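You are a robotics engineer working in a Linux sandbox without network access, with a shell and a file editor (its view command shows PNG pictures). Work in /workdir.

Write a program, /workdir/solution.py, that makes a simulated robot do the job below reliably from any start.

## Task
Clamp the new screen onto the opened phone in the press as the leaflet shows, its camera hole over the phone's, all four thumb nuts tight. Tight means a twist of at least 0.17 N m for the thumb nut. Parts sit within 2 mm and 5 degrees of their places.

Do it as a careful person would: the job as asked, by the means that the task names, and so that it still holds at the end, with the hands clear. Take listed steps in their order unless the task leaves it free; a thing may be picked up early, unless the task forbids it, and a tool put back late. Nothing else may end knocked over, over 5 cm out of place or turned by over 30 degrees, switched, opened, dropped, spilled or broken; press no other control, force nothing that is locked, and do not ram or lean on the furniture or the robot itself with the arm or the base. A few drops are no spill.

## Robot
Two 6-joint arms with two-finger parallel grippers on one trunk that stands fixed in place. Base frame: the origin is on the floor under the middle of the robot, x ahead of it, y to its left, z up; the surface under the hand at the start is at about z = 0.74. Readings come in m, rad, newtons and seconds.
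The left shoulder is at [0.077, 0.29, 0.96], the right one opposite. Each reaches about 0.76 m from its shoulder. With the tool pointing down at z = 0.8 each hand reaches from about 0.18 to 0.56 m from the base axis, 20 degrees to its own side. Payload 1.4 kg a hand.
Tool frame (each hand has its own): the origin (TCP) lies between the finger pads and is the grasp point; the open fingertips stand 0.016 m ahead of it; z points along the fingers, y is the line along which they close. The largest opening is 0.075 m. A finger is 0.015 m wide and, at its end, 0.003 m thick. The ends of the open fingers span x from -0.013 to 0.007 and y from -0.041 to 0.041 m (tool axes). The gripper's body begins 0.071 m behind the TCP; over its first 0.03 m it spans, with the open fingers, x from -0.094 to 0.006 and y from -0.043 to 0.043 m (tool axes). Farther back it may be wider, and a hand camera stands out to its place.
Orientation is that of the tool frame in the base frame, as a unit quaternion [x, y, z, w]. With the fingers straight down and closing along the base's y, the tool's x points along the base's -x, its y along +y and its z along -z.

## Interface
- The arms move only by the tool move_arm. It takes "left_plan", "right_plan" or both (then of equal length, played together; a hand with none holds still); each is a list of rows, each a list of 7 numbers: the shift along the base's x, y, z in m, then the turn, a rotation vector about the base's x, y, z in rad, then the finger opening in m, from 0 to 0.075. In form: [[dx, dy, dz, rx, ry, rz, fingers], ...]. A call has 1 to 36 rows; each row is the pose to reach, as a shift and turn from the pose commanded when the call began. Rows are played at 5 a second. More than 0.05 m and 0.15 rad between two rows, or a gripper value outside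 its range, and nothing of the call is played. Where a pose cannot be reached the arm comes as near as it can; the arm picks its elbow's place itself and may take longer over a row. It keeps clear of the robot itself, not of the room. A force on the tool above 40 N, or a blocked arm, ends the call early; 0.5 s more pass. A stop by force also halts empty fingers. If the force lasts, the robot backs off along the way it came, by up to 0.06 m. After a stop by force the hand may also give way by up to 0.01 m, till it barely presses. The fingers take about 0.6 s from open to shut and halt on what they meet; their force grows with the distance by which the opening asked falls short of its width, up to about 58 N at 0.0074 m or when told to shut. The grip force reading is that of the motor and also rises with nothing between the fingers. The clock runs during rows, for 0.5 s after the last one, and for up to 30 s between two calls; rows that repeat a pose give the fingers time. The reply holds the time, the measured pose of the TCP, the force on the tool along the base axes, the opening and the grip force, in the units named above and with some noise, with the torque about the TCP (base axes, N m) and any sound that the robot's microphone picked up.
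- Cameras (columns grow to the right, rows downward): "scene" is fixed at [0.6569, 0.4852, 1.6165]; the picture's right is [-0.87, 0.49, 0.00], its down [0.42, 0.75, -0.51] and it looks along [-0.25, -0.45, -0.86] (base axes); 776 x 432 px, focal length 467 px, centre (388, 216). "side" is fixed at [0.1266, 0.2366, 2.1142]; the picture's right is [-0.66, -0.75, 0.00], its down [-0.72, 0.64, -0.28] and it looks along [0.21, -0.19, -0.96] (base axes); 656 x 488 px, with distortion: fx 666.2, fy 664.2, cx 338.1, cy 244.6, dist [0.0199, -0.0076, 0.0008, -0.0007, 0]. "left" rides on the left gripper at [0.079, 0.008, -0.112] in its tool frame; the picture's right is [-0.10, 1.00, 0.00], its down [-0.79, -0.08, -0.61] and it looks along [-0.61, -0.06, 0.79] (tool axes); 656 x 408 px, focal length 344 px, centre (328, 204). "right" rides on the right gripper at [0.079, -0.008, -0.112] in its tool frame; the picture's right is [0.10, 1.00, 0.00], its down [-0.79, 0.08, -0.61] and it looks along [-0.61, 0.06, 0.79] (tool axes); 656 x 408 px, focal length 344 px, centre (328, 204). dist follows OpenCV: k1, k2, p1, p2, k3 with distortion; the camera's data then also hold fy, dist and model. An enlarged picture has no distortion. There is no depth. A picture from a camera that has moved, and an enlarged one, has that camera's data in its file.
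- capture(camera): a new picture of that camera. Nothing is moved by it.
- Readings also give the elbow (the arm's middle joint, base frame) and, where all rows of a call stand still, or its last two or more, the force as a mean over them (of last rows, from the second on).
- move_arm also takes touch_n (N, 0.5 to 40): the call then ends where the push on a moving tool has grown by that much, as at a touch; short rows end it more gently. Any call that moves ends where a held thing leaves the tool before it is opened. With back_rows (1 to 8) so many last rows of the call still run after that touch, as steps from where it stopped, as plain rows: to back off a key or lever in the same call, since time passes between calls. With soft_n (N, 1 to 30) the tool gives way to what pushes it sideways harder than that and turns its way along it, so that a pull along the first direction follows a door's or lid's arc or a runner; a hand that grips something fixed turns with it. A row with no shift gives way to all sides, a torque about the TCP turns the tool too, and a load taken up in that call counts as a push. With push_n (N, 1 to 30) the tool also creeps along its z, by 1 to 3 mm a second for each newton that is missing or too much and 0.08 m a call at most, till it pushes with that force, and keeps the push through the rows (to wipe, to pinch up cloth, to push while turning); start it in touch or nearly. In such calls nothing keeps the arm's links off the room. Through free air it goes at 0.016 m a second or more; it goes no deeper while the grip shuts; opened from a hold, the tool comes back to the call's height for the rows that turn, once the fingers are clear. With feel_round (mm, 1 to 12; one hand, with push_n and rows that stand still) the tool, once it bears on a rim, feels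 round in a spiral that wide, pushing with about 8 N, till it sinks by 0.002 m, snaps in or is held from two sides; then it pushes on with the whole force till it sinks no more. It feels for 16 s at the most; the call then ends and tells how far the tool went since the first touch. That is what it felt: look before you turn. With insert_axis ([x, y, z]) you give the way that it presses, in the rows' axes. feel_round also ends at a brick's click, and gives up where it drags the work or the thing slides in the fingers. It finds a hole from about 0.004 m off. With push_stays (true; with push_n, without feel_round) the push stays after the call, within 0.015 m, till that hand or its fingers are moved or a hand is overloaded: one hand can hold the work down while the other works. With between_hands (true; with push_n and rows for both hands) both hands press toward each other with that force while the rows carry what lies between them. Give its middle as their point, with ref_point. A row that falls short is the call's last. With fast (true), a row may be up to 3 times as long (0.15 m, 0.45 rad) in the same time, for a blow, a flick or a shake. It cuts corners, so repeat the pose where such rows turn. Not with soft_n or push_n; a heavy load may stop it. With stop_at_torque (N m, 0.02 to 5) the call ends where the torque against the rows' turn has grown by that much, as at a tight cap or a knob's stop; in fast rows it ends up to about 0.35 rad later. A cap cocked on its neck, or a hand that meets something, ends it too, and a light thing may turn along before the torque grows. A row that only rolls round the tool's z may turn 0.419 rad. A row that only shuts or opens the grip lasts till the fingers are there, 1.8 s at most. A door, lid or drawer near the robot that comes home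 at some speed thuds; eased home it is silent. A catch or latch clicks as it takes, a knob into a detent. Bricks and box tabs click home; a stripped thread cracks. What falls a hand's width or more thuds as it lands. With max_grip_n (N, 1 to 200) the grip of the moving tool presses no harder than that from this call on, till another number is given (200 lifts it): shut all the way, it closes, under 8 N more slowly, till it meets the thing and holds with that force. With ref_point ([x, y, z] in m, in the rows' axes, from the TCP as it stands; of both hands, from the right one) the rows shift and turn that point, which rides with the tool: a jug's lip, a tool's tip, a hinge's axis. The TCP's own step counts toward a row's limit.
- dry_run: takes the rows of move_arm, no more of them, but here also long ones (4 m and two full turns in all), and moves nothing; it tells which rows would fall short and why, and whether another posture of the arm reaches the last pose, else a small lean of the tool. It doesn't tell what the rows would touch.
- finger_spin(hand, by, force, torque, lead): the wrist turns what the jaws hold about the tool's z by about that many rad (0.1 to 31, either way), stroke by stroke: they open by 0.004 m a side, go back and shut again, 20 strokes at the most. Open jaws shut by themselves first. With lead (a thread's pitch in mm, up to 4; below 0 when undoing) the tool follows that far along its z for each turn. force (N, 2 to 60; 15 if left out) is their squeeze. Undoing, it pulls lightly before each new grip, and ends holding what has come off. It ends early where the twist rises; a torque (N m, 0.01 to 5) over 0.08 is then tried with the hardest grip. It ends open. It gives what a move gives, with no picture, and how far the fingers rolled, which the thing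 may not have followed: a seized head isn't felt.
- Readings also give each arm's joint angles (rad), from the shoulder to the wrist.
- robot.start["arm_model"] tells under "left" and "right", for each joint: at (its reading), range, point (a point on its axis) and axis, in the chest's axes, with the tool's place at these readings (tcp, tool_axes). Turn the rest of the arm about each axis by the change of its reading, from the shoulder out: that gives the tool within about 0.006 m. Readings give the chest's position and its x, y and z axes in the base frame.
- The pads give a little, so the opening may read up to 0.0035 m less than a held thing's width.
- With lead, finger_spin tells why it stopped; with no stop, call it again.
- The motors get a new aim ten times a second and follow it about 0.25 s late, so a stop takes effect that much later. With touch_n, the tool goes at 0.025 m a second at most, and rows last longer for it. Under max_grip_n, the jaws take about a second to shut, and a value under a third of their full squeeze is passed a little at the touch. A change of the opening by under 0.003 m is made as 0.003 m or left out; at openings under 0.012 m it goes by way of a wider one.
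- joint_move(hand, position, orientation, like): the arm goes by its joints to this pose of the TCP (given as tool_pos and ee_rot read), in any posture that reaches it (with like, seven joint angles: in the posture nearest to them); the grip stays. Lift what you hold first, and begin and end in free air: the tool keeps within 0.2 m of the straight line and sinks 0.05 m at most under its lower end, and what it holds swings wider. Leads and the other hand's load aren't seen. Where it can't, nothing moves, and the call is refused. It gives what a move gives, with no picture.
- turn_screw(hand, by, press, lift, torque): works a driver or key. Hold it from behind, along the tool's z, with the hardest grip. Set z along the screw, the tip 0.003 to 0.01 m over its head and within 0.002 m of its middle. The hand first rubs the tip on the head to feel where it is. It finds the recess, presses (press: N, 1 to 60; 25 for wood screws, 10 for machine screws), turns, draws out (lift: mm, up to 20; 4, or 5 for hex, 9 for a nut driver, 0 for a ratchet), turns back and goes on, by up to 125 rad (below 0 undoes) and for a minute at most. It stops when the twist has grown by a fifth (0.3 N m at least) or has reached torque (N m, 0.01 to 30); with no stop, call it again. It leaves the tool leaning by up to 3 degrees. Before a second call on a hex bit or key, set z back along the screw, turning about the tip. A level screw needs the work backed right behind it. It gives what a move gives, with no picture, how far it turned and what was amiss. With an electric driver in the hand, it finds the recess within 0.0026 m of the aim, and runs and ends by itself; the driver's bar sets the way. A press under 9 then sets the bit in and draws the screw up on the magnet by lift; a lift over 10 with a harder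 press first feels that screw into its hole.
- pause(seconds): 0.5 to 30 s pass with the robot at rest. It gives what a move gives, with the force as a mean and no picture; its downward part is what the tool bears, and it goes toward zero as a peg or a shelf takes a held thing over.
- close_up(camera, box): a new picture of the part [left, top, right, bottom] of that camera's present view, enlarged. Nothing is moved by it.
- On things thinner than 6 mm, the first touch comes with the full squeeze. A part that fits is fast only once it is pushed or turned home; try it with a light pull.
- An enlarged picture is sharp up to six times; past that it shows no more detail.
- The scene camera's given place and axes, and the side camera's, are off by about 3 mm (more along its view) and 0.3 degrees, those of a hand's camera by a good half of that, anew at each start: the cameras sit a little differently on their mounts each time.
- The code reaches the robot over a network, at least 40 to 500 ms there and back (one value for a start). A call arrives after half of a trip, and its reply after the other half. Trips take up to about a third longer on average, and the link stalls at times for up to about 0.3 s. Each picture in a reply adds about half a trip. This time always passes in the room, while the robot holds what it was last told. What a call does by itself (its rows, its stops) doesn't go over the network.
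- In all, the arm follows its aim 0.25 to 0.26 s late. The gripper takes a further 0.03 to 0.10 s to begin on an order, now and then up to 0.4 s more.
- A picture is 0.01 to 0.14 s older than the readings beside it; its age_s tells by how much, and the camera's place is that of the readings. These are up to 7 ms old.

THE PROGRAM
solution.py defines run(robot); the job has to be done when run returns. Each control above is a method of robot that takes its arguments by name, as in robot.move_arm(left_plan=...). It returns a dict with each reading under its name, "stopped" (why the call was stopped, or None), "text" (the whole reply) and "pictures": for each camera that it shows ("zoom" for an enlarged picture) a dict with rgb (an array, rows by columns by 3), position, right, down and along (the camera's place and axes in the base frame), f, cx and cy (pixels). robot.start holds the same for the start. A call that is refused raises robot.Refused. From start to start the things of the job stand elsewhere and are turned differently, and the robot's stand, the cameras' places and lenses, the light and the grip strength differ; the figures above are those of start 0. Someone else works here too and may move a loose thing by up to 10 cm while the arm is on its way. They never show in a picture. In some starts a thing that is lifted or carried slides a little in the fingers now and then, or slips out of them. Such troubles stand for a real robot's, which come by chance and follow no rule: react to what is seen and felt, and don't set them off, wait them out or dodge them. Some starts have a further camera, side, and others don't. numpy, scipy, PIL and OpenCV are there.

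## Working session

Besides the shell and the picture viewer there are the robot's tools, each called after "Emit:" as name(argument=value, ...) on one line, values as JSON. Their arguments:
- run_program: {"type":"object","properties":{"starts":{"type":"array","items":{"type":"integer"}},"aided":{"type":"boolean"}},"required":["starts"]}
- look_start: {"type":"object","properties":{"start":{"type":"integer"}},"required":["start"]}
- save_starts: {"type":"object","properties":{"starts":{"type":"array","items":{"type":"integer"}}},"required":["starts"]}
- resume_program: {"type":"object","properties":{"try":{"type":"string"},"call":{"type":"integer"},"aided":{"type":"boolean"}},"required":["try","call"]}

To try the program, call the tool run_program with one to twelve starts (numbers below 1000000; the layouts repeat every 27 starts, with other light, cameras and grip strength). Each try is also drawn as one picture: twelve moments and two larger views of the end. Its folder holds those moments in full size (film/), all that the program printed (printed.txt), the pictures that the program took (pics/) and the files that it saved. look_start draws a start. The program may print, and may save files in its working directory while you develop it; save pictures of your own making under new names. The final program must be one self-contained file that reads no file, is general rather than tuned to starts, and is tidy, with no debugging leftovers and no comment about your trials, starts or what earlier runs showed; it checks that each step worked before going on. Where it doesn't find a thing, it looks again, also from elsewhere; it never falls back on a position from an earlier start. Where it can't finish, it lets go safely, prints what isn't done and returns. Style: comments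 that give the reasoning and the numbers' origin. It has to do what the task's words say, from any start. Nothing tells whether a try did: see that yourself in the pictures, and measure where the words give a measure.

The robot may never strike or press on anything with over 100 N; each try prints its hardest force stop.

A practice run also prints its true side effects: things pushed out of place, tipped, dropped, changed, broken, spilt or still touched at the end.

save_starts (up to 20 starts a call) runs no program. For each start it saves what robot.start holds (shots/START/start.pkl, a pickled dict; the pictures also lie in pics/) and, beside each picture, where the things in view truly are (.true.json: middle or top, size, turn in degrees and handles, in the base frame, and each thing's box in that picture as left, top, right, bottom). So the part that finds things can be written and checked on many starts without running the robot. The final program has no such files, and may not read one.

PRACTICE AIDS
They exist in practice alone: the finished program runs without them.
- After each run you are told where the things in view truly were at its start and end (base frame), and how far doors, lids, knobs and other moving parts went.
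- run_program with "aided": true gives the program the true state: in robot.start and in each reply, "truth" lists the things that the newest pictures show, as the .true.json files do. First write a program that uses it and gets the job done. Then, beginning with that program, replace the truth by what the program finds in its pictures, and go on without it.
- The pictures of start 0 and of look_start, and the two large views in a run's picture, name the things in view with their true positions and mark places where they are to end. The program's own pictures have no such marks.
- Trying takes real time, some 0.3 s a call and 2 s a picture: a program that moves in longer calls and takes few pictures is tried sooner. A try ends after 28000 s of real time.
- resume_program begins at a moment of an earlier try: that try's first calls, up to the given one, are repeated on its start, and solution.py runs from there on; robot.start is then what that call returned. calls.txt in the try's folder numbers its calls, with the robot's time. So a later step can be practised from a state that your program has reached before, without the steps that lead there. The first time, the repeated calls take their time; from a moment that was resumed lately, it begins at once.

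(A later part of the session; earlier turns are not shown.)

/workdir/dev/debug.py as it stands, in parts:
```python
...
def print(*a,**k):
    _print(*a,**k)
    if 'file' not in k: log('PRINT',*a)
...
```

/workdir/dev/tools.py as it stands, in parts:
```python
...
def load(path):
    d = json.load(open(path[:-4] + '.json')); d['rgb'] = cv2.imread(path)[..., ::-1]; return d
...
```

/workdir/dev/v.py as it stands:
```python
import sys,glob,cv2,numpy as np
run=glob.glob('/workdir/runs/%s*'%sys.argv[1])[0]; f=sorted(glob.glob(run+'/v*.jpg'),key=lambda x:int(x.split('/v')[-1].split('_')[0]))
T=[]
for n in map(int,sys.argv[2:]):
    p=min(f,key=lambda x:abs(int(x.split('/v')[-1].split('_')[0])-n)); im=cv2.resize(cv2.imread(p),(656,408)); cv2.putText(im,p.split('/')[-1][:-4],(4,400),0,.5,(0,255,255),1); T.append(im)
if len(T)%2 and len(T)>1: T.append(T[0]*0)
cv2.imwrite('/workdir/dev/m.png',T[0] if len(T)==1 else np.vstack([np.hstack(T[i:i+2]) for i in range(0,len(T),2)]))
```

View /workdir/dev/m.png

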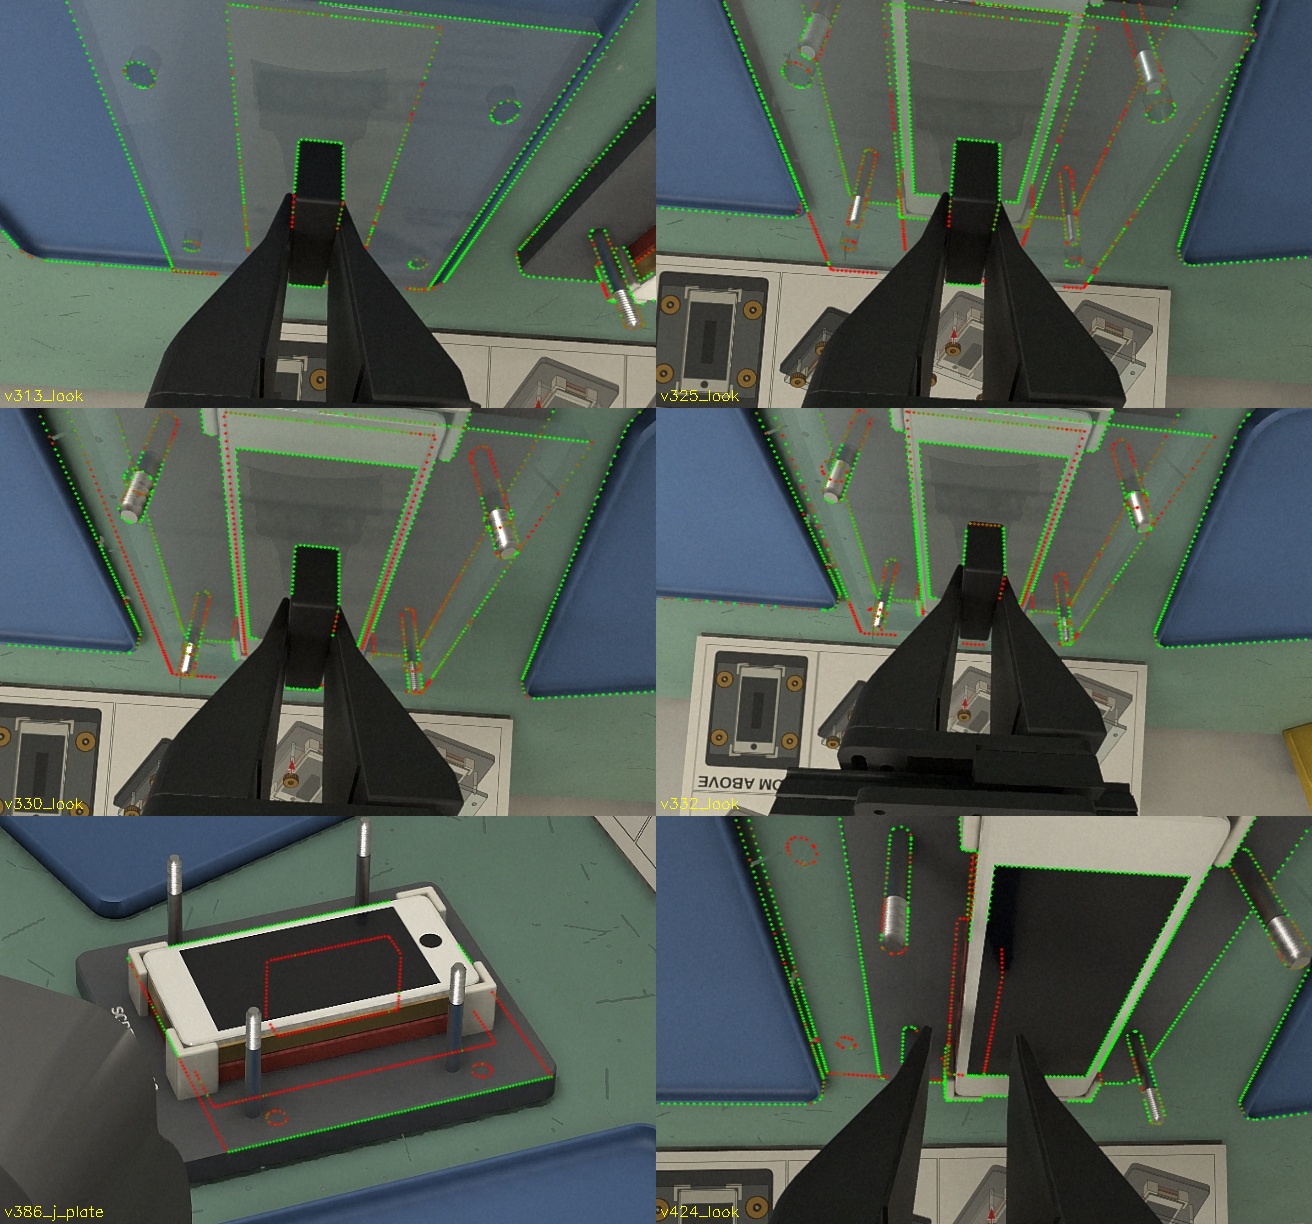

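```bash
cd /workdir; F() { grep -v "find" | sed -e 's/parts:[0-9.]* //; s/phone:[0-9.]* //g; s/scree:[0-9.]* //; s/the commanded pose.*//; s/pad:[0-9.]* //' | cut -c1-230; }; awk '/STEP running down nut 2/{f=1} f' runs/037_start9/log.txt | F | grep -v look | head -24; echo; awk '/STEP running down nut 4/{f=1} f' runs/037_start11/log.txt | F | grep -v look | head -32
```

```text
[1040|591| 842s] STEP running down nut 2
[1041|591| 842s] strokes right lean 16 (112.0 -48.0)
[1054|595| 856s]   gauge (-0.1 -0.2 0.1) (52.0) T -91.0 0.792
[1061|600| 863s]   gauge (0.1 -0.0 0.2) (52.0) T -91.0 0.792
[1063|601| 867s]    reply: None ['right hand out of reach, approached as far as the arm can: row 13 (row 13: joint 4 at its end (1 is at the shoulder); short by 0.001 m and 0.07 rad)']
[1066|603| 868s]   gauge (-0.0 0.1 0.1) (52.0) T -91.0 0.792
[1072|606| 872s]   gauge (0.1 0.1 0.1) (52.0) T -91.0 0.792
[1091|615| 884s]   stroke 162 True (4.1 4.3 7.0)(-0.5 2.2 0.7) end (-0.7 -1.1 2.7)(-3.2 -5.4 0.1) (22.8) 13.6 [-1.1 -0.8  0.8] [ 2. -3.  4.] T 116.0 0.791
[1105|617| 893s] TROUBLE
[1105|617| 893s] PRINT Trouble in running down nut 2: the fingers did not close on a nut.
[1115|623| 903s] is_seated nut True 0.73
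[1124|628| 903s] scout ['parts tray']
[1137|636| 910s] scout ['parts tray']
[1152|645| 920s] scout ['parts tray']
[1166|654| 931s] scout ['parts tray']
[1178|663| 941s] scout ['parts tray']
[1193|672| 951s] scout ['parts tray']
[1205|679| 961s] stock
[1205|679| 961s] STEP running down nut 2
[1206|679| 961s] strokes right lean 16 (104.0 -56.0)
[1213|682| 969s]   gauge (0.1 -0.1 0.2) (51.6) T 134.0 0.791
[1220|687| 976s]   gauge (0.2 0.0 0.5) (51.6) T 134.0 0.791
[1225|690| 982s]   gauge (-0.0 0.1 0.1) (51.6) T 134.0 0.791
[1229|693| 985s]   gauge (0.1 0.1 0.1) (51.6) T 134.0 0.791

[1415|649|1022s] STEP running down nut 4
[1416|649|1022s] strokes right lean 28 (104.0 -40.0)
[1426|654|1030s]   gauge (-0.0 0.0 -0.0) (52.0) T -59.0 0.792
[1433|659|1037s]   gauge (0.0 -0.0 0.2) (52.0) T -59.0 0.792
[1439|662|1042s]   gauge (0.1 0.0 0.3) (52.0) T -59.0 0.792
[1443|665|1046s]   gauge (0.3 0.0 0.2) (52.0) T -59.0 0.792
[1455|670|1054s]   stroke 145 True (-0.5 -0.4 0.4)(-0.1 0.2 -0.0) end (7.1 0.4 10.8)(0.5 -1.7 0.0) (0.0) 37.5 [-2.  -2.9  0.9] [5. 0. 1.] T -60.0 0.792
[1455|670|1054s] TROUBLE
[1455|670|1054s] PRINT Trouble in running down nut 4: the fingers did not close on a nut.
[1469|676|1064s] is_seated nut True 0.65
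[1476|681|1064s] scout ['phone tray']
[1486|689|1071s] scout ['phone tray']
[1496|695|1081s] stock
[1496|695|1081s] STEP running down nut 4
[1497|695|1081s] strokes right lean 32 (104.0 -40.0)
[1502|698|1088s]   gauge (0.0 0.0 -0.0) (52.0) T -60.0 0.792
[1506|701|1093s]   gauge (-0.0 0.0 0.0) (52.0) T -60.0 0.792
[1511|704|1098s]   gauge (0.1 0.1 0.3) (52.0) T -60.0 0.792
[1516|707|1102s]   gauge (0.3 -0.0 0.1) (52.0) T -60.0 0.792
[1526|710|1108s]   stroke 144 True (-0.9 -0.1 -1.0)(0.0 -0.1 0.1) end (-0.1 -0.3 -1.8)(0.4 0.8 0.0) (22.9) 17.2 [ 0.9 -0.6 -1.6] [-4.  2.  4.] T 156.0 0.791
[1597|723|1150s]   gauge (0.1 0.0 0.1) (49.6) T 154.0 0.789
[1607|726|1156s]   stroke 145 True (0.2 0.9 1.5)(0.0 0.3 -0.1) end (7.8 1.0 10.8)(0.8 -1.8 0.0) (0.0) 44.6 [ 1.  -0.5  1.3] [-2.  0.  2.] T 153.0 0.789
[1607|726|1156s] TROUBLE
[1607|726|1156s] PRINT Trouble in running down nut 4: the fingers did not close on a nut.
[1624|732|1166s] is_seated nut True 0.64
[1632|737|1166s] scout ['phone tray']
[1643|745|1174s] scout ['phone tray']
[1653|751|1183s] stock
[1653|751|1183s] STEP running down nut 4
[1654|751|1183s] strokes right lean 32 (104.0 -40.0)
[1661|754|1191s]   gauge (-0.0 -0.1 -0.1) (49.6) T 153.0 0.789
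[1666|757|1196s]   gauge (0.1 -0.1 -0.1) (49.6) T 153.0 0.789
```

```bash
cd /workdir; F() { sed -e 's/parts:[0-9.]* //; s/the commanded pose.*//; s/nut:[0-9.]* //g' | cut -c1-200; }; awk '/STEP laying in the phone/{f=1} f' runs/037_start3/log.txt | F | grep -v "look\|find scene [pn][hau].* tray\|scene nut" | head -22; echo;  awk '/STEP laying in the screen/{f=1} f' runs/037_start16/log.txt | F | head -12;  awk '/STEP laying in the plate/{f=1} f' runs/037_start16/log.txt | F | head -22; ls runs/037_start16/pics | head -8; sed -n 30,33p runs/037_start16/calls.txt | cut -c1-250
```

```text
[ 122| 82| 101s] STEP laying in the phone
[ 124| 82| 101s] plan screen l lean 12 along  -0 hd  -66 c 0.1 o72 -> (0.31 0.06   60) c 0.0 o72
[ 150|103| 132s]   closed (59.0) (-4.1 1.7 -4.7)(0.3 0.9 0.2) [-0.6  0.2  1.9]
[ 157|106| 135s]   grip (3.4 -0.1 -4.1)(0.5 -0.6 0.4)
[ 189|124| 158s] find scene screen 0.47p 0.47p (520.6 127.4 13.8)y19.0 t4.8
[ 191|125| 158s] find scene phone 0.79 0.78p 0.79 0.44p (523.1 134.9 4.0)y17.7 t0.3
[ 193|126| 158s] find scene plate 0.84 0.79p (532.1 -230.1 3.9)y0.2 t0.3
[ 198|130| 158s] stock screen (520.6 127.4 13.8)y19.0 t4.8 phone (523.1 134.9 4.0)y17.7 t0.3 plate (532.1 -230.1 3.9)y0.2 t0.3 nut (428.6 -240.2 4.0)y-0.0 t0.0 nut (428.4 -188.0 4.0)y-0.0 t0.0 nut (42
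[ 199|130| 158s] TROUBLE
[ 199|130| 158s] PRINT Trouble in laying in the phone: no arm can bring the phone to its place.
[ 209|136| 167s] find scene screen 0.45p 0.46p (522.9 128.0 12.3)y-158.9 t2.8
[ 212|137| 167s] find scene phone 0.83 0.81p 0.70 0.47p (523.1 134.8 4.0)y17.8 t0.3
[ 214|138| 167s] find scene plate 0.85 0.79p (532.2 -230.1 3.8)y0.2 t0.3
[ 219|142| 167s] stock screen (522.9 128.0 12.3)y-158.9 t2.8 phone (523.1 134.8 4.0)y17.8 t0.3 plate (532.2 -230.1 3.8)y0.2 t0.3 nut (428.6 -240.2 4.0)y-0.0 t0.0 nut (428.4 -188.0 4.0)y-0.0 t0.0 nut (
[ 219|142| 167s] STEP laying in the phone
[ 220|142| 167s] plan screen l lean 20 along  -0 hd   21 c 0.1 o72 -> (0.31 0.00   80) c 0.0 o72
[ 243|157| 193s]   closed (59.4) (-0.8 -0.1 -2.2)(-0.0 0.5 0.1) [0.1 0.3 3.5]
[ 249|160| 196s]   grip (0.9 -3.7 -1.3)(-0.3 0.2 0.4)
[ 292|181| 225s] find scene screen 0.21p 0.21p 0.15p 0.16p 0.23p 0.23p 0.20p 0.21p
[ 300|185| 225s] find scene phone 0.24 0.20p 0.26 0.20p 0.25 0.20p 0.23 0.20p 0.26 0.20p 0.23 0.20p 0.24 0.21p 0.25 0.20p
[ 302|186| 225s] find scene plate 0.84 0.79p (532.1 -230.2 3.9)y0.2 t0.3
[ 306|190| 225s] scout ['screen', 'phone']

[ 267|170| 207s] STEP laying in the screen
[ 268|170| 207s] plan screen l lean 24 along -12 hd -100 c 0.0 o72 -> (0.51 0.01    0) c 0.2 o72
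[ 276|174| 216s] look l  all 0.77 surp (-1.5 1.9 -0.3)(-0.5 -0.0 -0.1) err (-1.8 18.4 -1.4)(1.1 1.0 1.4) bed:0.64 pad:0.34 scree:0.85 phone:0.80 plate:0.68  2.4s
[ 280|177| 219s] look l  all 0.00 surp (0.0 -0.0 0.0)(-0.0 0.0 -0.0) err (-0.6 18.7 -1.8)(1.3 1.0 1.2) bed:0.06 scree:0.00  2.3s
[ 282|179| 220s] look l W all 0.19 surp (0.0 -0.0 -0.0)(-0.0 0.0 -0.0) err (-0.6 18.7 -1.8)(1.3 1.0 1.2) bed:0.44 scree:0.00 phone:0.50 plate:0.42  2.6s
[ 282|179| 220s] TROUBLE
[ 282|179| 220s] PRINT Trouble in laying in the screen: the left camera does not show the screen where it was.
[ 292|185| 231s] find scene parts tray 0.60 0.39 (504.0 -208.6 0.1)y1.5 t0.0
[ 295|186| 231s] find scene phone tray 0.47 0.33 (515.0 268.1 0.1)y-7.7 t0.3
[ 296|187| 231s] find scene screen 0.68p 0.66p (331.0 -9.2 3.2)y-99.4 t0.7
[ 298|188| 231s] find scene plate 0.82 0.77p (528.9 -170.7 3.9)y1.3 t1.0
[ 302|192| 231s] find scene nut 0.63 0.65 0.65 0.68 (422.8 -131.0 4.0)y0.0 t0.0 (424.3 -183.7 4.1)y0.0 t0.0 (425.6 -236.5 4.1)y0.0 t0.0 (427.0 -289.1 4.1)y0.0 t0.0
[ 369|238| 289s] STEP laying in the plate
[ 370|238| 289s] plan plate r lean 24 along   0 hd    2 c 0.0 o26 -> (0.51 0.01    0) c 0.2 o26
[ 380|242| 303s] look r  all 0.74 surp (0.0 0.3 1.2)(-0.1 0.3 -0.0) err (-0.7 11.3 -5.3)(-0.8 2.6 1.1) bed:0.66 pad:0.38 phone:0.02 scree:0.79 plate:0.79  2.0s
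[ 384|245| 306s] look r  all 0.75 surp (-0.2 0.2 0.1)(0.1 -0.0 -0.1) err (-0.6 11.4 -5.8)(-0.7 2.6 0.9) bed:0.57 phone:0.01 scree:0.24 plate:0.82  2.2s
[ 388|249| 310s] look r  all 0.75 surp (-0.1 0.5 -0.2)(-0.0 0.1 0.0) err (-0.7 11.9 -6.2)(-0.7 2.6 0.9) bed:0.58 phone:0.03 scree:0.28 plate:0.82  1.9s
[ 391|252| 314s]   closed (13.7) (-0.9 0.2 0.0)(-0.1 0.2 0.1) [-0.9  0.5 -0.1]
[ 396|255| 317s] look r  all 0.63 surp (-0.5 0.0 -0.1)(-0.1 -0.1 -0.0) err (-1.2 12.0 -6.2)(-0.7 2.6 0.9) bed:0.61 phone:0.02 scree:0.54 LOAD 0.69 (-0.1 0.0 0.5)(0.0 0.0 0.1) 2.4s
[ 396|255| 317s]   grip (-0.3 -0.0 0.4)(0.0 -0.0 0.1)
[ 404|260| 324s] look r  all 0.46 surp (-0.5 0.6 -1.3)(-0.1 0.2 0.2) err (0.1 6.9 -7.7)(-1.9 2.5 1.2) bed:0.33 phone:0.16 scree:0.74 LOAD 0.46 (-0.2 -0.0 0.2)(0.2 -0.0 -0.1) 2.1s
[ 416|271| 333s] look r  all 0.44 surp (0.1 0.1 -0.3)(0.1 -0.1 0.0) err (0.2 7.1 -8.4)(-1.8 2.4 1.2) bed:0.31 phone:0.15 scree:0.72 LOAD 0.45 (0.1 0.1 0.0)(-0.1 -0.0 0.0) 2.8s
[ 416|271| 333s]   hover (0.7 -0.5 0.3)(0.1 -0.4 -0.1)
[ 419|272| 335s]   rub 0 (-0.8 -1.0 -0.5)(-0.1 0.1 -0.0) [-0.4  0.5 -1.2]
[ 420|273| 336s]   rub 2 (-0.5 -0.6 -5.2)(-0.3 0.5 0.2) [-1.6 -0.9 -1.9]
[ 428|278| 340s] look r  all 0.51 surp (0.1 -0.2 1.8)(-0.0 -0.2 -0.0) err (0.4 7.0 -6.8)(-1.9 2.2 1.2) bed:0.38 phone:0.15 scree:0.74 LOAD 0.44 (3.7 -0.7 1.3)(0.7 0.6 0.1) 3.4s
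[ 428|278| 340s]   end (-1.8 -0.8 6.1)(-0.6 0.2 -0.4) (5.2 7.0 6.5 5.7) [0.8 0.2 5.2] [([0.509, -0.01, 0.797], 0.0, 0, [0.779, 0.816])]
[ 434|283| 346s] look r  all 0.46 surp (-0.3 0.2 -1.4)(0.0 0.2 -0.1) err (0.0 7.2 -7.8)(-1.8 2.4 1.1) bed:0.33 phone:0.17 scree:0.74 LOAD 0.44 (-0.6 0.4 1.6)(-0.3 -0.4 -0.2) 2.4s
[ 442|291| 352s] look r  all 0.46 surp (0.4 0.0 0.2)(0.0 0.0 0.0) err (0.4 7.2 -7.7)(-1.8 2.4 1.1) bed:0.31 phone:0.14 scree:0.72 LOAD 0.47 (0.0 0.0 0.0)(-0.1 0.1 -0.1) 2.3s
[ 442|291| 352s]   hover (-0.1 -0.4 -0.8)(-0.1 0.3 0.3)
[ 444|292| 354s]   rub 0 (-0.1 -1.0 -2.9)(-0.1 0.1 -0.1) [ 0.9  1.4 -1.1]
[ 450|296| 358s] look r  all 0.55 surp (-0.3 -0.2 0.3)(-0.1 0.0 -0.0) err (0.2 6.9 -7.6)(-1.9 2.4 1.1) bed:0.42 phone:0.15 scree:0.79 LOAD 0.31 (0.0 0.0 0.0)(0.0 0.0 0.0) 2.7s
[ 453|298| 359s] look r W all 0.56 surp (-0.1 0.0 -0.0)(-0.0 -0.1 0.0) err (0.1 7.0 -7.6)(-1.9 2.3 1.1) bed:0.43 phone:0.22 scree:0.79 LOAD 0.33 (0.0 0.0 0.0)(0.0 0.0 0.0) 3.5s
[ 453|298| 359s] TROUBLE
000_left.json
000_left.png
000_right.json
000_right.png
000_scene.json
000_scene.png
000_side.json
000_side.png
30 40.0 s pause
31 40.1 s close_up
32 44.9 s move_arm
33 45.9 s pause
```

```bash
cd /workdir; python3 - <<'EOF'
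import cv2,numpy as np,pickle
f=['037_start9/v345_j_partstray','037_start9/v114_j_screen','037_start13/v927_look','037_start13/v932_seated']
T=[cv2.resize(cv2.imread('runs/%s.jpg'%x),(656,408)) for x in f]
cv2.imwrite('dev/m.png',np.vstack([np.hstack(T[:2]),np.hstack(T[2:])]))
for n in (0,5,9,13,16):
    s=pickle.load(open(f'shots/{n}/start.pkl','rb')); print(n,[j['range'] for j in s['arm_model']['right']['joints']] if 'joints' in s['arm_model']['right'] else s['arm_model']['right'], s['chest position'])
for n in list(range(20))+list(range(27,47)):
    s=pickle.load(open(f'shots/{n}/start.pkl','rb')); print(n,np.round(s['pictures']['scene']['position'],2),end='; ')
EOF
sed -n 668,671p runs/037_start11/calls.txt; sed -n 723,727p runs/037_start11/calls.txt; sed -n 710,714p runs/037_start11/calls.txt
```

```text
0 {'at': [-0.5784, 0.07924, 0.0, 1.65806, 1.39469, 1.58371, -0.57631], 'range': [[-2.58309, 3.01942], [-1.53589, 2.05949], [0.0, 0.0], [0.03491, 3.05433], [-1.53589, 1.53589], [0.03491, 3.10669], [-2.05949, 2.05949]], 'point': [[0.06, -0.3, -0.0409], [0.0768, -0.3109, 0.0], [0.0768, -0.3109, 0.0], [0.0942, -0.3223, 0.2632], [0.3049, -0.4598, 0.2818], [0.3386, -0.4818, 0.2081], [0.3055, -0.4608, 0.1725]], 'axis': [[0.0, 0.0, 1.0], [0.5466, 0.8374, 0.0], [0.0, 0.0, 0.0], [0.5466, 0.8374, 0.0], [0.5466, 0.8374, 0.0], [-0.8373, 0.5466, -0.0097], [0.0011, -0.016, -0.9999]], 'slides': [False, False, False, False, False, False, False], 'tcp': [0.2617, -0.4628, 0.0414], 'tool_axes': [[-1.0, 0.0021, -0.0011], [0.0021, 0.9999, -0.016], [0.0011, -0.016, -0.9999]]} [0.0001, 0.0001, 0.9598]
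5 {'at': [0.27733, 0.22777, 0.0, 1.5331, 1.37619, 1.56172, 0.27681], 'range': [[-2.58309, 3.01942], [-1.53589, 2.05949], [0.0, 0.0], [0.03491, 3.05433], [-1.53589, 1.53589], [0.03491, 3.10669], [-2.05949, 2.05949]], 'point': [[0.06, -0.3, -0.0409], [0.0792, -0.2945, 0.0], [0.0792, -0.2945, 0.0], [0.1366, -0.2782, 0.2572], [0.3789, -0.2092, 0.2698], [0.4172, -0.1983, 0.196], [0.3792, -0.2088, 0.1605]], 'axis': [[0.0, 0.0, 1.0], [-0.2738, 0.9618, 0.0], [0.0, 0.0, 0.0], [-0.2738, 0.9618, 0.0], [-0.2738, 0.9618, 0.0], [-0.9618, -0.2738, -0.0044], [0.0018, 0.01, -1.0]], 'slides': [False, False, False, False, False, False, False], 'tcp': [0.3355, -0.2075, 0.0294], 'tool_axes': [[-1.0, -0.0006, -0.0018], [-0.0006, 1.0, 0.01], [0.0018, 0.01, -1.0]]} [0.0001, -0.0001, 0.9598]
9 {'at': [0.30962, 0.27559, 0.0, 1.59017, 1.2713, 1.56207, 0.30927], 'range': [[-2.58309, 3.01942], [-1.53589, 2.05949], [0.0, 0.0], [0.03491, 3.05433], [-1.53589, 1.53589], [0.03491, 3.10669], [-2.05949, 2.05949]], 'point': [[0.06, -0.3, -0.0409], [0.079, -0.2939, 0.0], [0.079, -0.2939, 0.0], [0.1475, -0.272, 0.254], [0.3873, -0.1952, 0.2402], [0.4253, -0.1831, 0.1664], [0.3877, -0.1948, 0.1309]], 'axis': [[0.0, 0.0, 1.0], [-0.3047, 0.9524, 0.0], [0.0, 0.0, 0.0], [-0.3047, 0.9524, 0.0], [-0.3047, 0.9524, 0.0], [-0.9524, -0.3047, -0.0046], [0.0017, 0.0097, -1.0]], 'slides': [False, False, False, False, False, False, False], 'tcp': [0.344, -0.1936, -0.0001], 'tool_axes': [[-1.0, -0.0003, -0.0017], [-0.0004, 1.0, 0.0097], [0.0017, 0.0097, -1.0]]} [0.0001, 0.0002, 0.96]
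13 {'at': [-0.63181, 0.09913, 0.0, 1.80572, 1.23709, 1.58005, -0.62622], 'range': [[-2.58309, 3.01942], [-1.53589, 2.05949], [0.0, 0.0], [0.03491, 3.05433], [-1.53589, 1.53589], [0.03491, 3.10669], [-2.05949, 2.05949]], 'point': [[0.06, -0.3, -0.0409], [0.0762, -0.3118, 0.0], [0.0762, -0.3118, 0.0], [0.0972, -0.3272, 0.2627], [0.2999, -0.4755, 0.2391], [0.3317, -0.4989, 0.1651], [0.2996, -0.4758, 0.1298]], 'axis': [[0.0, 0.0, 1.0], [0.5906, 0.807, 0.0], [0.0, 0.0, 0.0], [0.5906, 0.807, 0.0], [0.5906, 0.807, 0.0], [-0.807, 0.5906, 0.0003], [-0.0057, -0.0073, -1.0]], 'slides': [False, False, False, False, False, False, False], 'tcp': [0.2549, -0.4765, -0.001], 'tool_axes': [[-1.0, 0.0056, 0.0057], [0.0055, 1.0, -0.0073], [-0.0057, -0.0073, -1.0]]} [0.0001, -0.0001, 0.9598]
16 {'at': [0.32044, 0.28868, 0.0, 1.57359, 1.27444, 1.56155, 0.31713], 'range': [[-2.58309, 3.01942], [-1.53589, 2.05949], [0.0, 0.0], [0.03491, 3.05433], [-1.53589, 1.53589], [0.03491, 3.10669], [-2.05949, 2.05949]], 'point': [[0.06, -0.3, -0.0409], [0.079, -0.2937, 0.0], [0.079, -0.2937, 0.0], [0.1503, -0.27, 0.2531], [0.3894, -0.1906, 0.2401], [0.4272, -0.1781, 0.1663], [0.3898, -0.1902, 0.1308]], 'axis': [[0.0, 0.0, 1.0], [-0.315, 0.9491, 0.0], [0.0, 0.0, 0.0], [-0.315, 0.9491, 0.0], [-0.315, 0.9491, 0.0], [-0.9491, -0.315, -0.0048], [0.0017, 0.0103, -0.9999]], 'slides': [False, False, False, False, False, False, False], 'tcp': [0.346, -0.189, -0.0002], 'tool_axes': [[-1.0, -0.0034, -0.0017], [-0.0034, 0.9999, 0.0103], [0.0017, 0.0103, -0.9999]]} [0.0001, 0.0001, 0.96]
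0 [0.66 0.49 1.62]; 1 [0.7  0.37 1.6 ]; 2 [ 0.46 -0.8   1.34]; 3 [ 0.23 -0.78  1.32]; 4 [ 0.3  -0.63  1.62]; 5 [0.85 0.48 1.54]; 6 [ 0.31 -0.84  1.45]; 7 [0.31 0.42 1.59]; 8 [ 0.15 -0.53  1.65]; 9 [0.25 0.51 1.56]; 10 [ 0.75 -0.7   1.44]; 11 [ 0.28 -0.73  1.38]; 12 [ 0.26 -0.62  1.42]; 13 [ 0.34 -0.62  1.67]; 14 [0.3  0.46 1.6 ]; 15 [ 0.47 -0.68  1.36]; 16 [ 0.56 -0.75  1.32]; 17 [ 0.17 -0.58  1.65]; 18 [0.34 0.39 1.58]; 19 [0.7  0.58 1.47]; 27 [ 0.49 -0.7   1.58]; 28 [0.76 0.45 1.54]; 29 [ 0.7  -0.68  1.92]; 30 [ 0.49 -0.56  1.6 ]; 31 [0.77 0.51 1.51]; 32 [ 0.85 -0.78  1.37]; 33 [ 0.81 -0.49  1.52]; 34 [0.32 0.56 1.46]; 35 [ 0.31 -0.66  1.33]; 36 [0.23 0.51 1.55]; 37 [ 0.67 -0.77  1.39]; 38 [ 0.3  -0.75  1.36]; 39 [ 0.6  -0.74  1.58]; 40 [ 0.31 -0.64  1.66]; 41 [-0.04 -0.84  1.61]; 42 [ 0.45 -0.53  1.55]; 43 [ 0.48 -0.71  1.39]; 44 [0.31 0.49 1.56]; 45 [ 0.15 -0.66  1.65]; 46 [ 0.28 -0.61  1.45]; 668 1048.5 s move_arm
669 1049.3 s move_arm
670 1054.3 s move_arm
671 1055.4 s pause
723 1149.6 s close_up
724 1150.8 s move_arm
725 1151.7 s move_arm
726 1156.5 s move_arm
727 1157.6 s pause
710 1108.1 s move_arm
711 1111.3 s move_arm
712 1115.4 s move_arm
713 1118.6 s move_arm
714 1122.9 s move_arm
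```

View /workdir/dev/m.png

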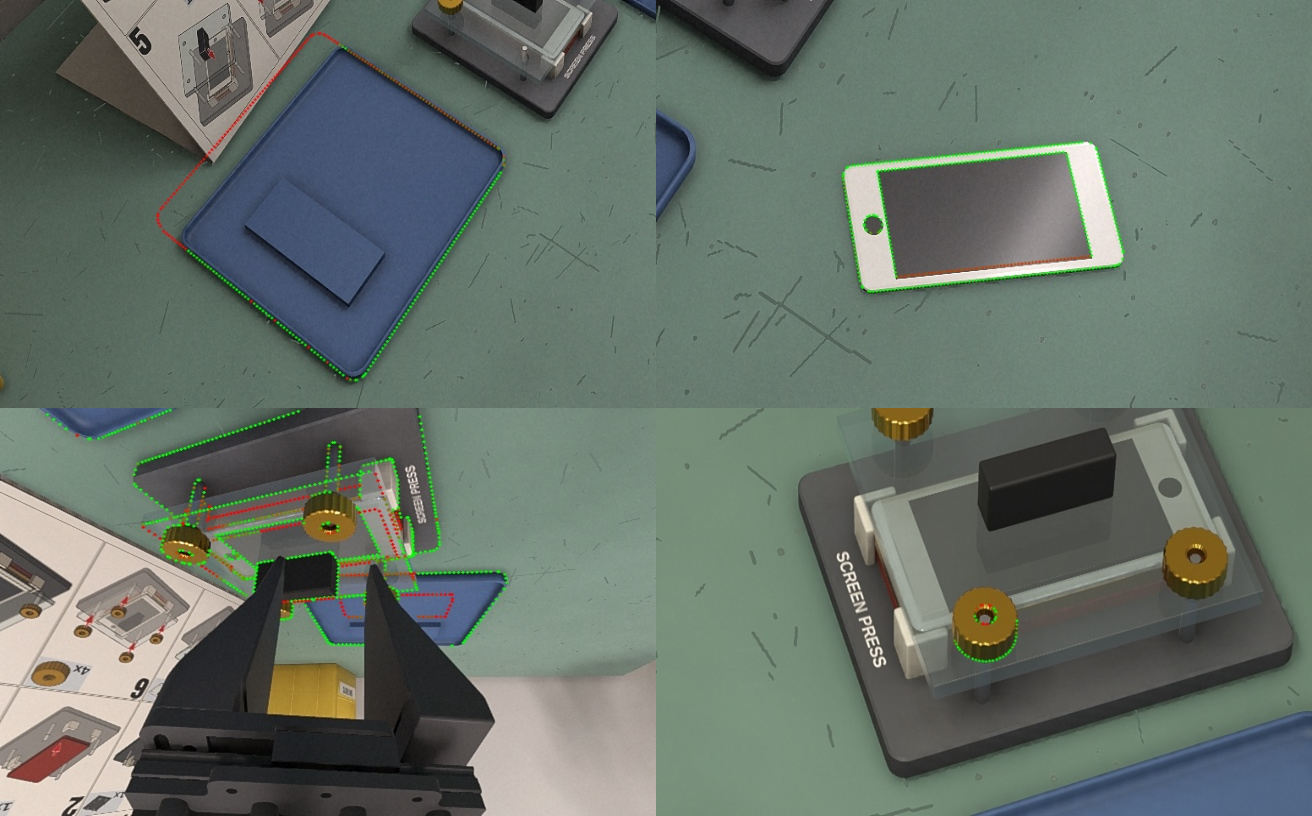

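```bash
cd /workdir; F() { grep -v "find" | sed -e 's/parts:[0-9.]* //; s/phone:[0-9.]* //g; s/scree:[0-9.]* //; s/the commanded pose.*//; s/pad:[0-9.]* //' | cut -c1-170; }; awk '/STEP running down nut 4/{f=1} f' runs/037_start11/log.txt | F | grep "look\|stroke" | head -24;  awk '/STEP running down nut 2/{f=1} f' runs/037_start9/log.txt | F | grep  "TROUB\|PRINT\|is_seat\|stock\|closed\|stroke \|plan\|end" | grep -v TROUBLE | head -24; python3 dev/v.py 037_start11 665 707 723 762
```

```text
[1416|649|1022s] strokes right lean 28 (104.0 -40.0)
[1426|654|1030s] look r  all 0.56 surp (0.5 -0.8 0.7)(-0.0 -0.3 -0.1) err (-6.0 -9.6 -2.7)(-0.5 -0.2 -1.7) bed:0.51 plate:0.67 nut:0.51 nut:0.65 nut:0.60 nut:0.60  2.5s
[1433|659|1037s] look r  all 0.61 surp (-0.4 -0.2 -0.4)(-0.1 -0.1 0.0) err (-9.2 -9.5 -3.4)(-0.5 1.1 -1.8) bed:0.37 plate:0.68 nut:0.55 nut:0.63  2.0s
[1439|662|1042s] look r  all 0.61 surp (-1.6 -1.9 -0.9)(-0.5 0.1 -0.1) err (-9.4 -11.4 -2.8)(-1.8 1.3 -1.8) bed:0.44 plate:0.67 nut:0.66  2.3s
[1443|665|1046s] look r  all 0.63 surp (0.2 -0.8 -0.6)(-0.1 0.1 0.1) err (-9.2 -11.8 -2.7)(-1.8 1.5 -1.6) bed:0.51 plate:0.66 nut:0.64  2.0s
[1455|670|1054s]   stroke 145 True (-0.5 -0.4 0.4)(-0.1 0.2 -0.0) end (7.1 0.4 10.8)(0.5 -1.7 0.0) (0.0) 37.5 [-2.  -2.9  0.9] [5. 0. 1.] T -60.0 0.792
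[1481|684|1071s] look l  all 0.00 surp (0.0 0.0 -0.0)(-0.0 0.0 0.0) err (-6.8 1.7 -4.8)(-1.4 2.1 2.5)   1.7s
[1493|693|1081s] look r  all 0.68 surp (-0.4 0.9 0.9)(0.2 -0.1 0.2) err (-6.2 -8.5 -1.7)(-0.8 0.2 -1.8) bed:0.60 plate:0.48 nut:0.62  1.9s
[1497|695|1081s] strokes right lean 32 (104.0 -40.0)
[1502|698|1088s] look r  all 0.58 surp (0.4 -0.1 1.4)(0.1 -0.2 0.0) err (-5.7 -9.4 -1.7)(-0.3 -0.4 -1.6) bed:0.51 plate:0.68 nut:0.57 nut:0.64 nut:0.59 nut:0.55  2.0s
[1506|701|1093s] look r  all 0.61 surp (-0.3 -0.1 -1.5)(-0.1 -0.1 -0.1) err (-9.1 -9.2 -3.8)(-0.4 1.1 -1.8) bed:0.38 plate:0.67 nut:0.52 nut:0.60  2.0s
[1511|704|1098s] look r  all 0.59 surp (-0.0 -0.3 1.1)(-0.1 0.2 0.0) err (-8.9 -11.2 -1.9)(-1.7 1.5 -1.7) bed:0.45 plate:0.69 nut:0.63  2.0s
[1516|707|1102s] look r  all 0.60 surp (-0.4 -0.8 -1.8)(-0.1 0.0 0.1) err (-9.3 -11.7 -3.4)(-1.9 1.6 -1.6) bed:0.51 plate:0.62 nut:0.60  3.9s
[1526|710|1108s]   stroke 144 True (-0.9 -0.1 -1.0)(0.0 -0.1 0.1) end (-0.1 -0.3 -1.8)(0.4 0.8 0.0) (22.9) 17.2 [ 0.9 -0.6 -1.6] [-4.  2.  4.] T 156.0 0.791
[1597|723|1150s] look r  all 0.62 surp (0.2 0.4 0.6)(0.2 0.0 0.1) err (-9.1 -11.2 -2.9)(-1.7 1.6 -1.6) bed:0.53 plate:0.64 nut:0.62  2.0s
[1607|726|1156s]   stroke 145 True (0.2 0.9 1.5)(0.0 0.3 -0.1) end (7.8 1.0 10.8)(0.8 -1.8 0.0) (0.0) 44.6 [ 1.  -0.5  1.3] [-2.  0.  2.] T 153.0 0.789
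[1636|740|1174s] look l  all 0.00 surp (0.0 0.0 -0.0)(0.0 0.0 0.0) err (-6.8 1.7 -4.8)(-1.4 2.1 2.5)   1.9s
[1650|749|1183s] look r  all 0.68 surp (-0.4 0.5 0.6)(0.1 -0.1 0.1) err (-6.3 -8.6 -1.6)(-0.8 0.2 -1.8) bed:0.62 plate:0.49 nut:0.63  1.9s
[1654|751|1183s] strokes right lean 32 (104.0 -40.0)
[1661|754|1191s] look r  all 0.57 surp (0.1 -0.1 0.8)(-0.0 -0.0 0.1) err (-5.8 -9.6 -1.8)(-0.4 -0.3 -1.6) bed:0.49 plate:0.68 nut:0.51 nut:0.63 nut:0.64 nut:0.57  2.4s
[1666|757|1196s] look r  all 0.61 surp (-0.5 -0.5 -1.1)(-0.1 -0.1 -0.1) err (-9.5 -9.6 -3.7)(-0.4 1.1 -1.8) bed:0.40 plate:0.67 nut:0.49 nut:0.61  2.5s
[1671|760|1201s] look r  all 0.60 surp (0.2 0.1 0.2)(-0.0 0.2 -0.0) err (-9.1 -11.4 -2.7)(-1.8 1.6 -1.7) bed:0.44 plate:0.72 nut:0.61  2.2s
[1675|763|1204s] look r  all 0.61 surp (-0.1 -0.5 -0.3)(-0.0 -0.0 0.0) err (-9.2 -11.8 -2.9)(-1.8 1.6 -1.7) bed:0.51 plate:0.63 nut:0.61  2.1s
[1686|765|1210s]   stroke 144 True (0.5 0.7 -1.3)(0.1 -0.3 -0.1) end (0.3 -0.5 -3.3)(0.3 0.4 0.0) (22.9) 16.2 [ 0.7 -2.2  0.3] [-10.   3.   1.] T 9.0 0.789
[1063|601| 867s]    reply: None ['right hand out of reach, approached as far as the arm can: row 13 (row 13: joint 4 at its end (1 is at the shoulder); short by 0.001 m a
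[1091|615| 884s]   stroke 162 True (4.1 4.3 7.0)(-0.5 2.2 0.7) end (-0.7 -1.1 2.7)(-3.2 -5.4 0.1) (22.8) 13.6 [-1.1 -0.8  0.8] [ 2. -3.  4.] T 116.0 0.791
[1105|617| 893s] PRINT Trouble in running down nut 2: the fingers did not close on a nut.
[1115|623| 903s] is_seated nut True 0.73
[1205|679| 961s] stock
[1249|702| 999s]   stroke 161 True (4.4 3.8 8.1)(-0.2 1.1 0.1) end (4.1 -5.1 10.8)(-4.7 -6.0 0.2) (0.0) 2.0 [-0.7 -1.1  5. ] [3. 1. 3.] T 139.0 0.791
[1249|702| 999s] PRINT Trouble in running down nut 2: the fingers did not close on a nut.
[1261|708|1008s] is_seated nut True 0.74
[1274|718|1016s] stock
[1304|736|1047s]    reply: None ['right hand out of reach, approached as far as the arm can: row 1 (row 1: joint 4 at its end (1 is at the shoulder); short by 0.013 m and
[1323|742|1057s]   stroke 161 True (0.0 0.8 7.2)(-1.1 2.4 0.2) end (0.2 -1.1 8.0)(-4.4 -5.8 0.1) (0.0) 1.8 [-1.7 -1.   4.5] [ 3. -2.  4.] T 120.0 0.791
[1323|742|1057s] PRINT Trouble in running down nut 2: the fingers did not close on a nut.
[1338|748|1066s] is_seated nut False 0.23
[1422|804|1125s] stock nut (528.6 -60.6 46.1)y0.0 t0.0
[1423|804|1125s] plan nut r lean 24 along   0 hd   30 c 0.1 o36 -> (0.52 -0.06   30) c 0.1 o36
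[1449|825|1151s]   closed (23.2) (0.2 -0.4 -0.6)(-0.3 -0.1 0.2) [1.7 0.8 0.8]
[1474|836|1163s] PRINT Trouble in setting on nut 2: the right arm stopped: stopped in row 1 (right hand): the held thing left the tool; 
[1563|900|1231s] stock nut (528.8 -60.6 46.0)y0.0 t0.0
[1564|900|1231s] plan nut r lean 24 along   0 hd   30 c 0.1 o36 -> (0.52 -0.06   30) c 0.1 o36
[1585|915|1253s]   closed (23.2) (-0.1 -0.0 -1.9)(0.1 0.2 0.1) [0.8 0.3 0.8]
[1603|923|1262s] PRINT Trouble in setting on nut 2: the right arm stopped: stopped in row 1 (right hand): the held thing left the tool; 
[1696|986|1329s] stock nut (528.6 -60.4 46.0)y0.0 t0.0
[1697|986|1329s] plan nut r lean 24 along   0 hd   30 c 0.1 o36 -> (0.52 -0.06   30) c 0.1 o36
[1721|1006|1356s]   closed (23.2) (1.8 -0.1 0.1)(-0.0 -0.4 -0.4) [0.9 0.6 0.2]
```

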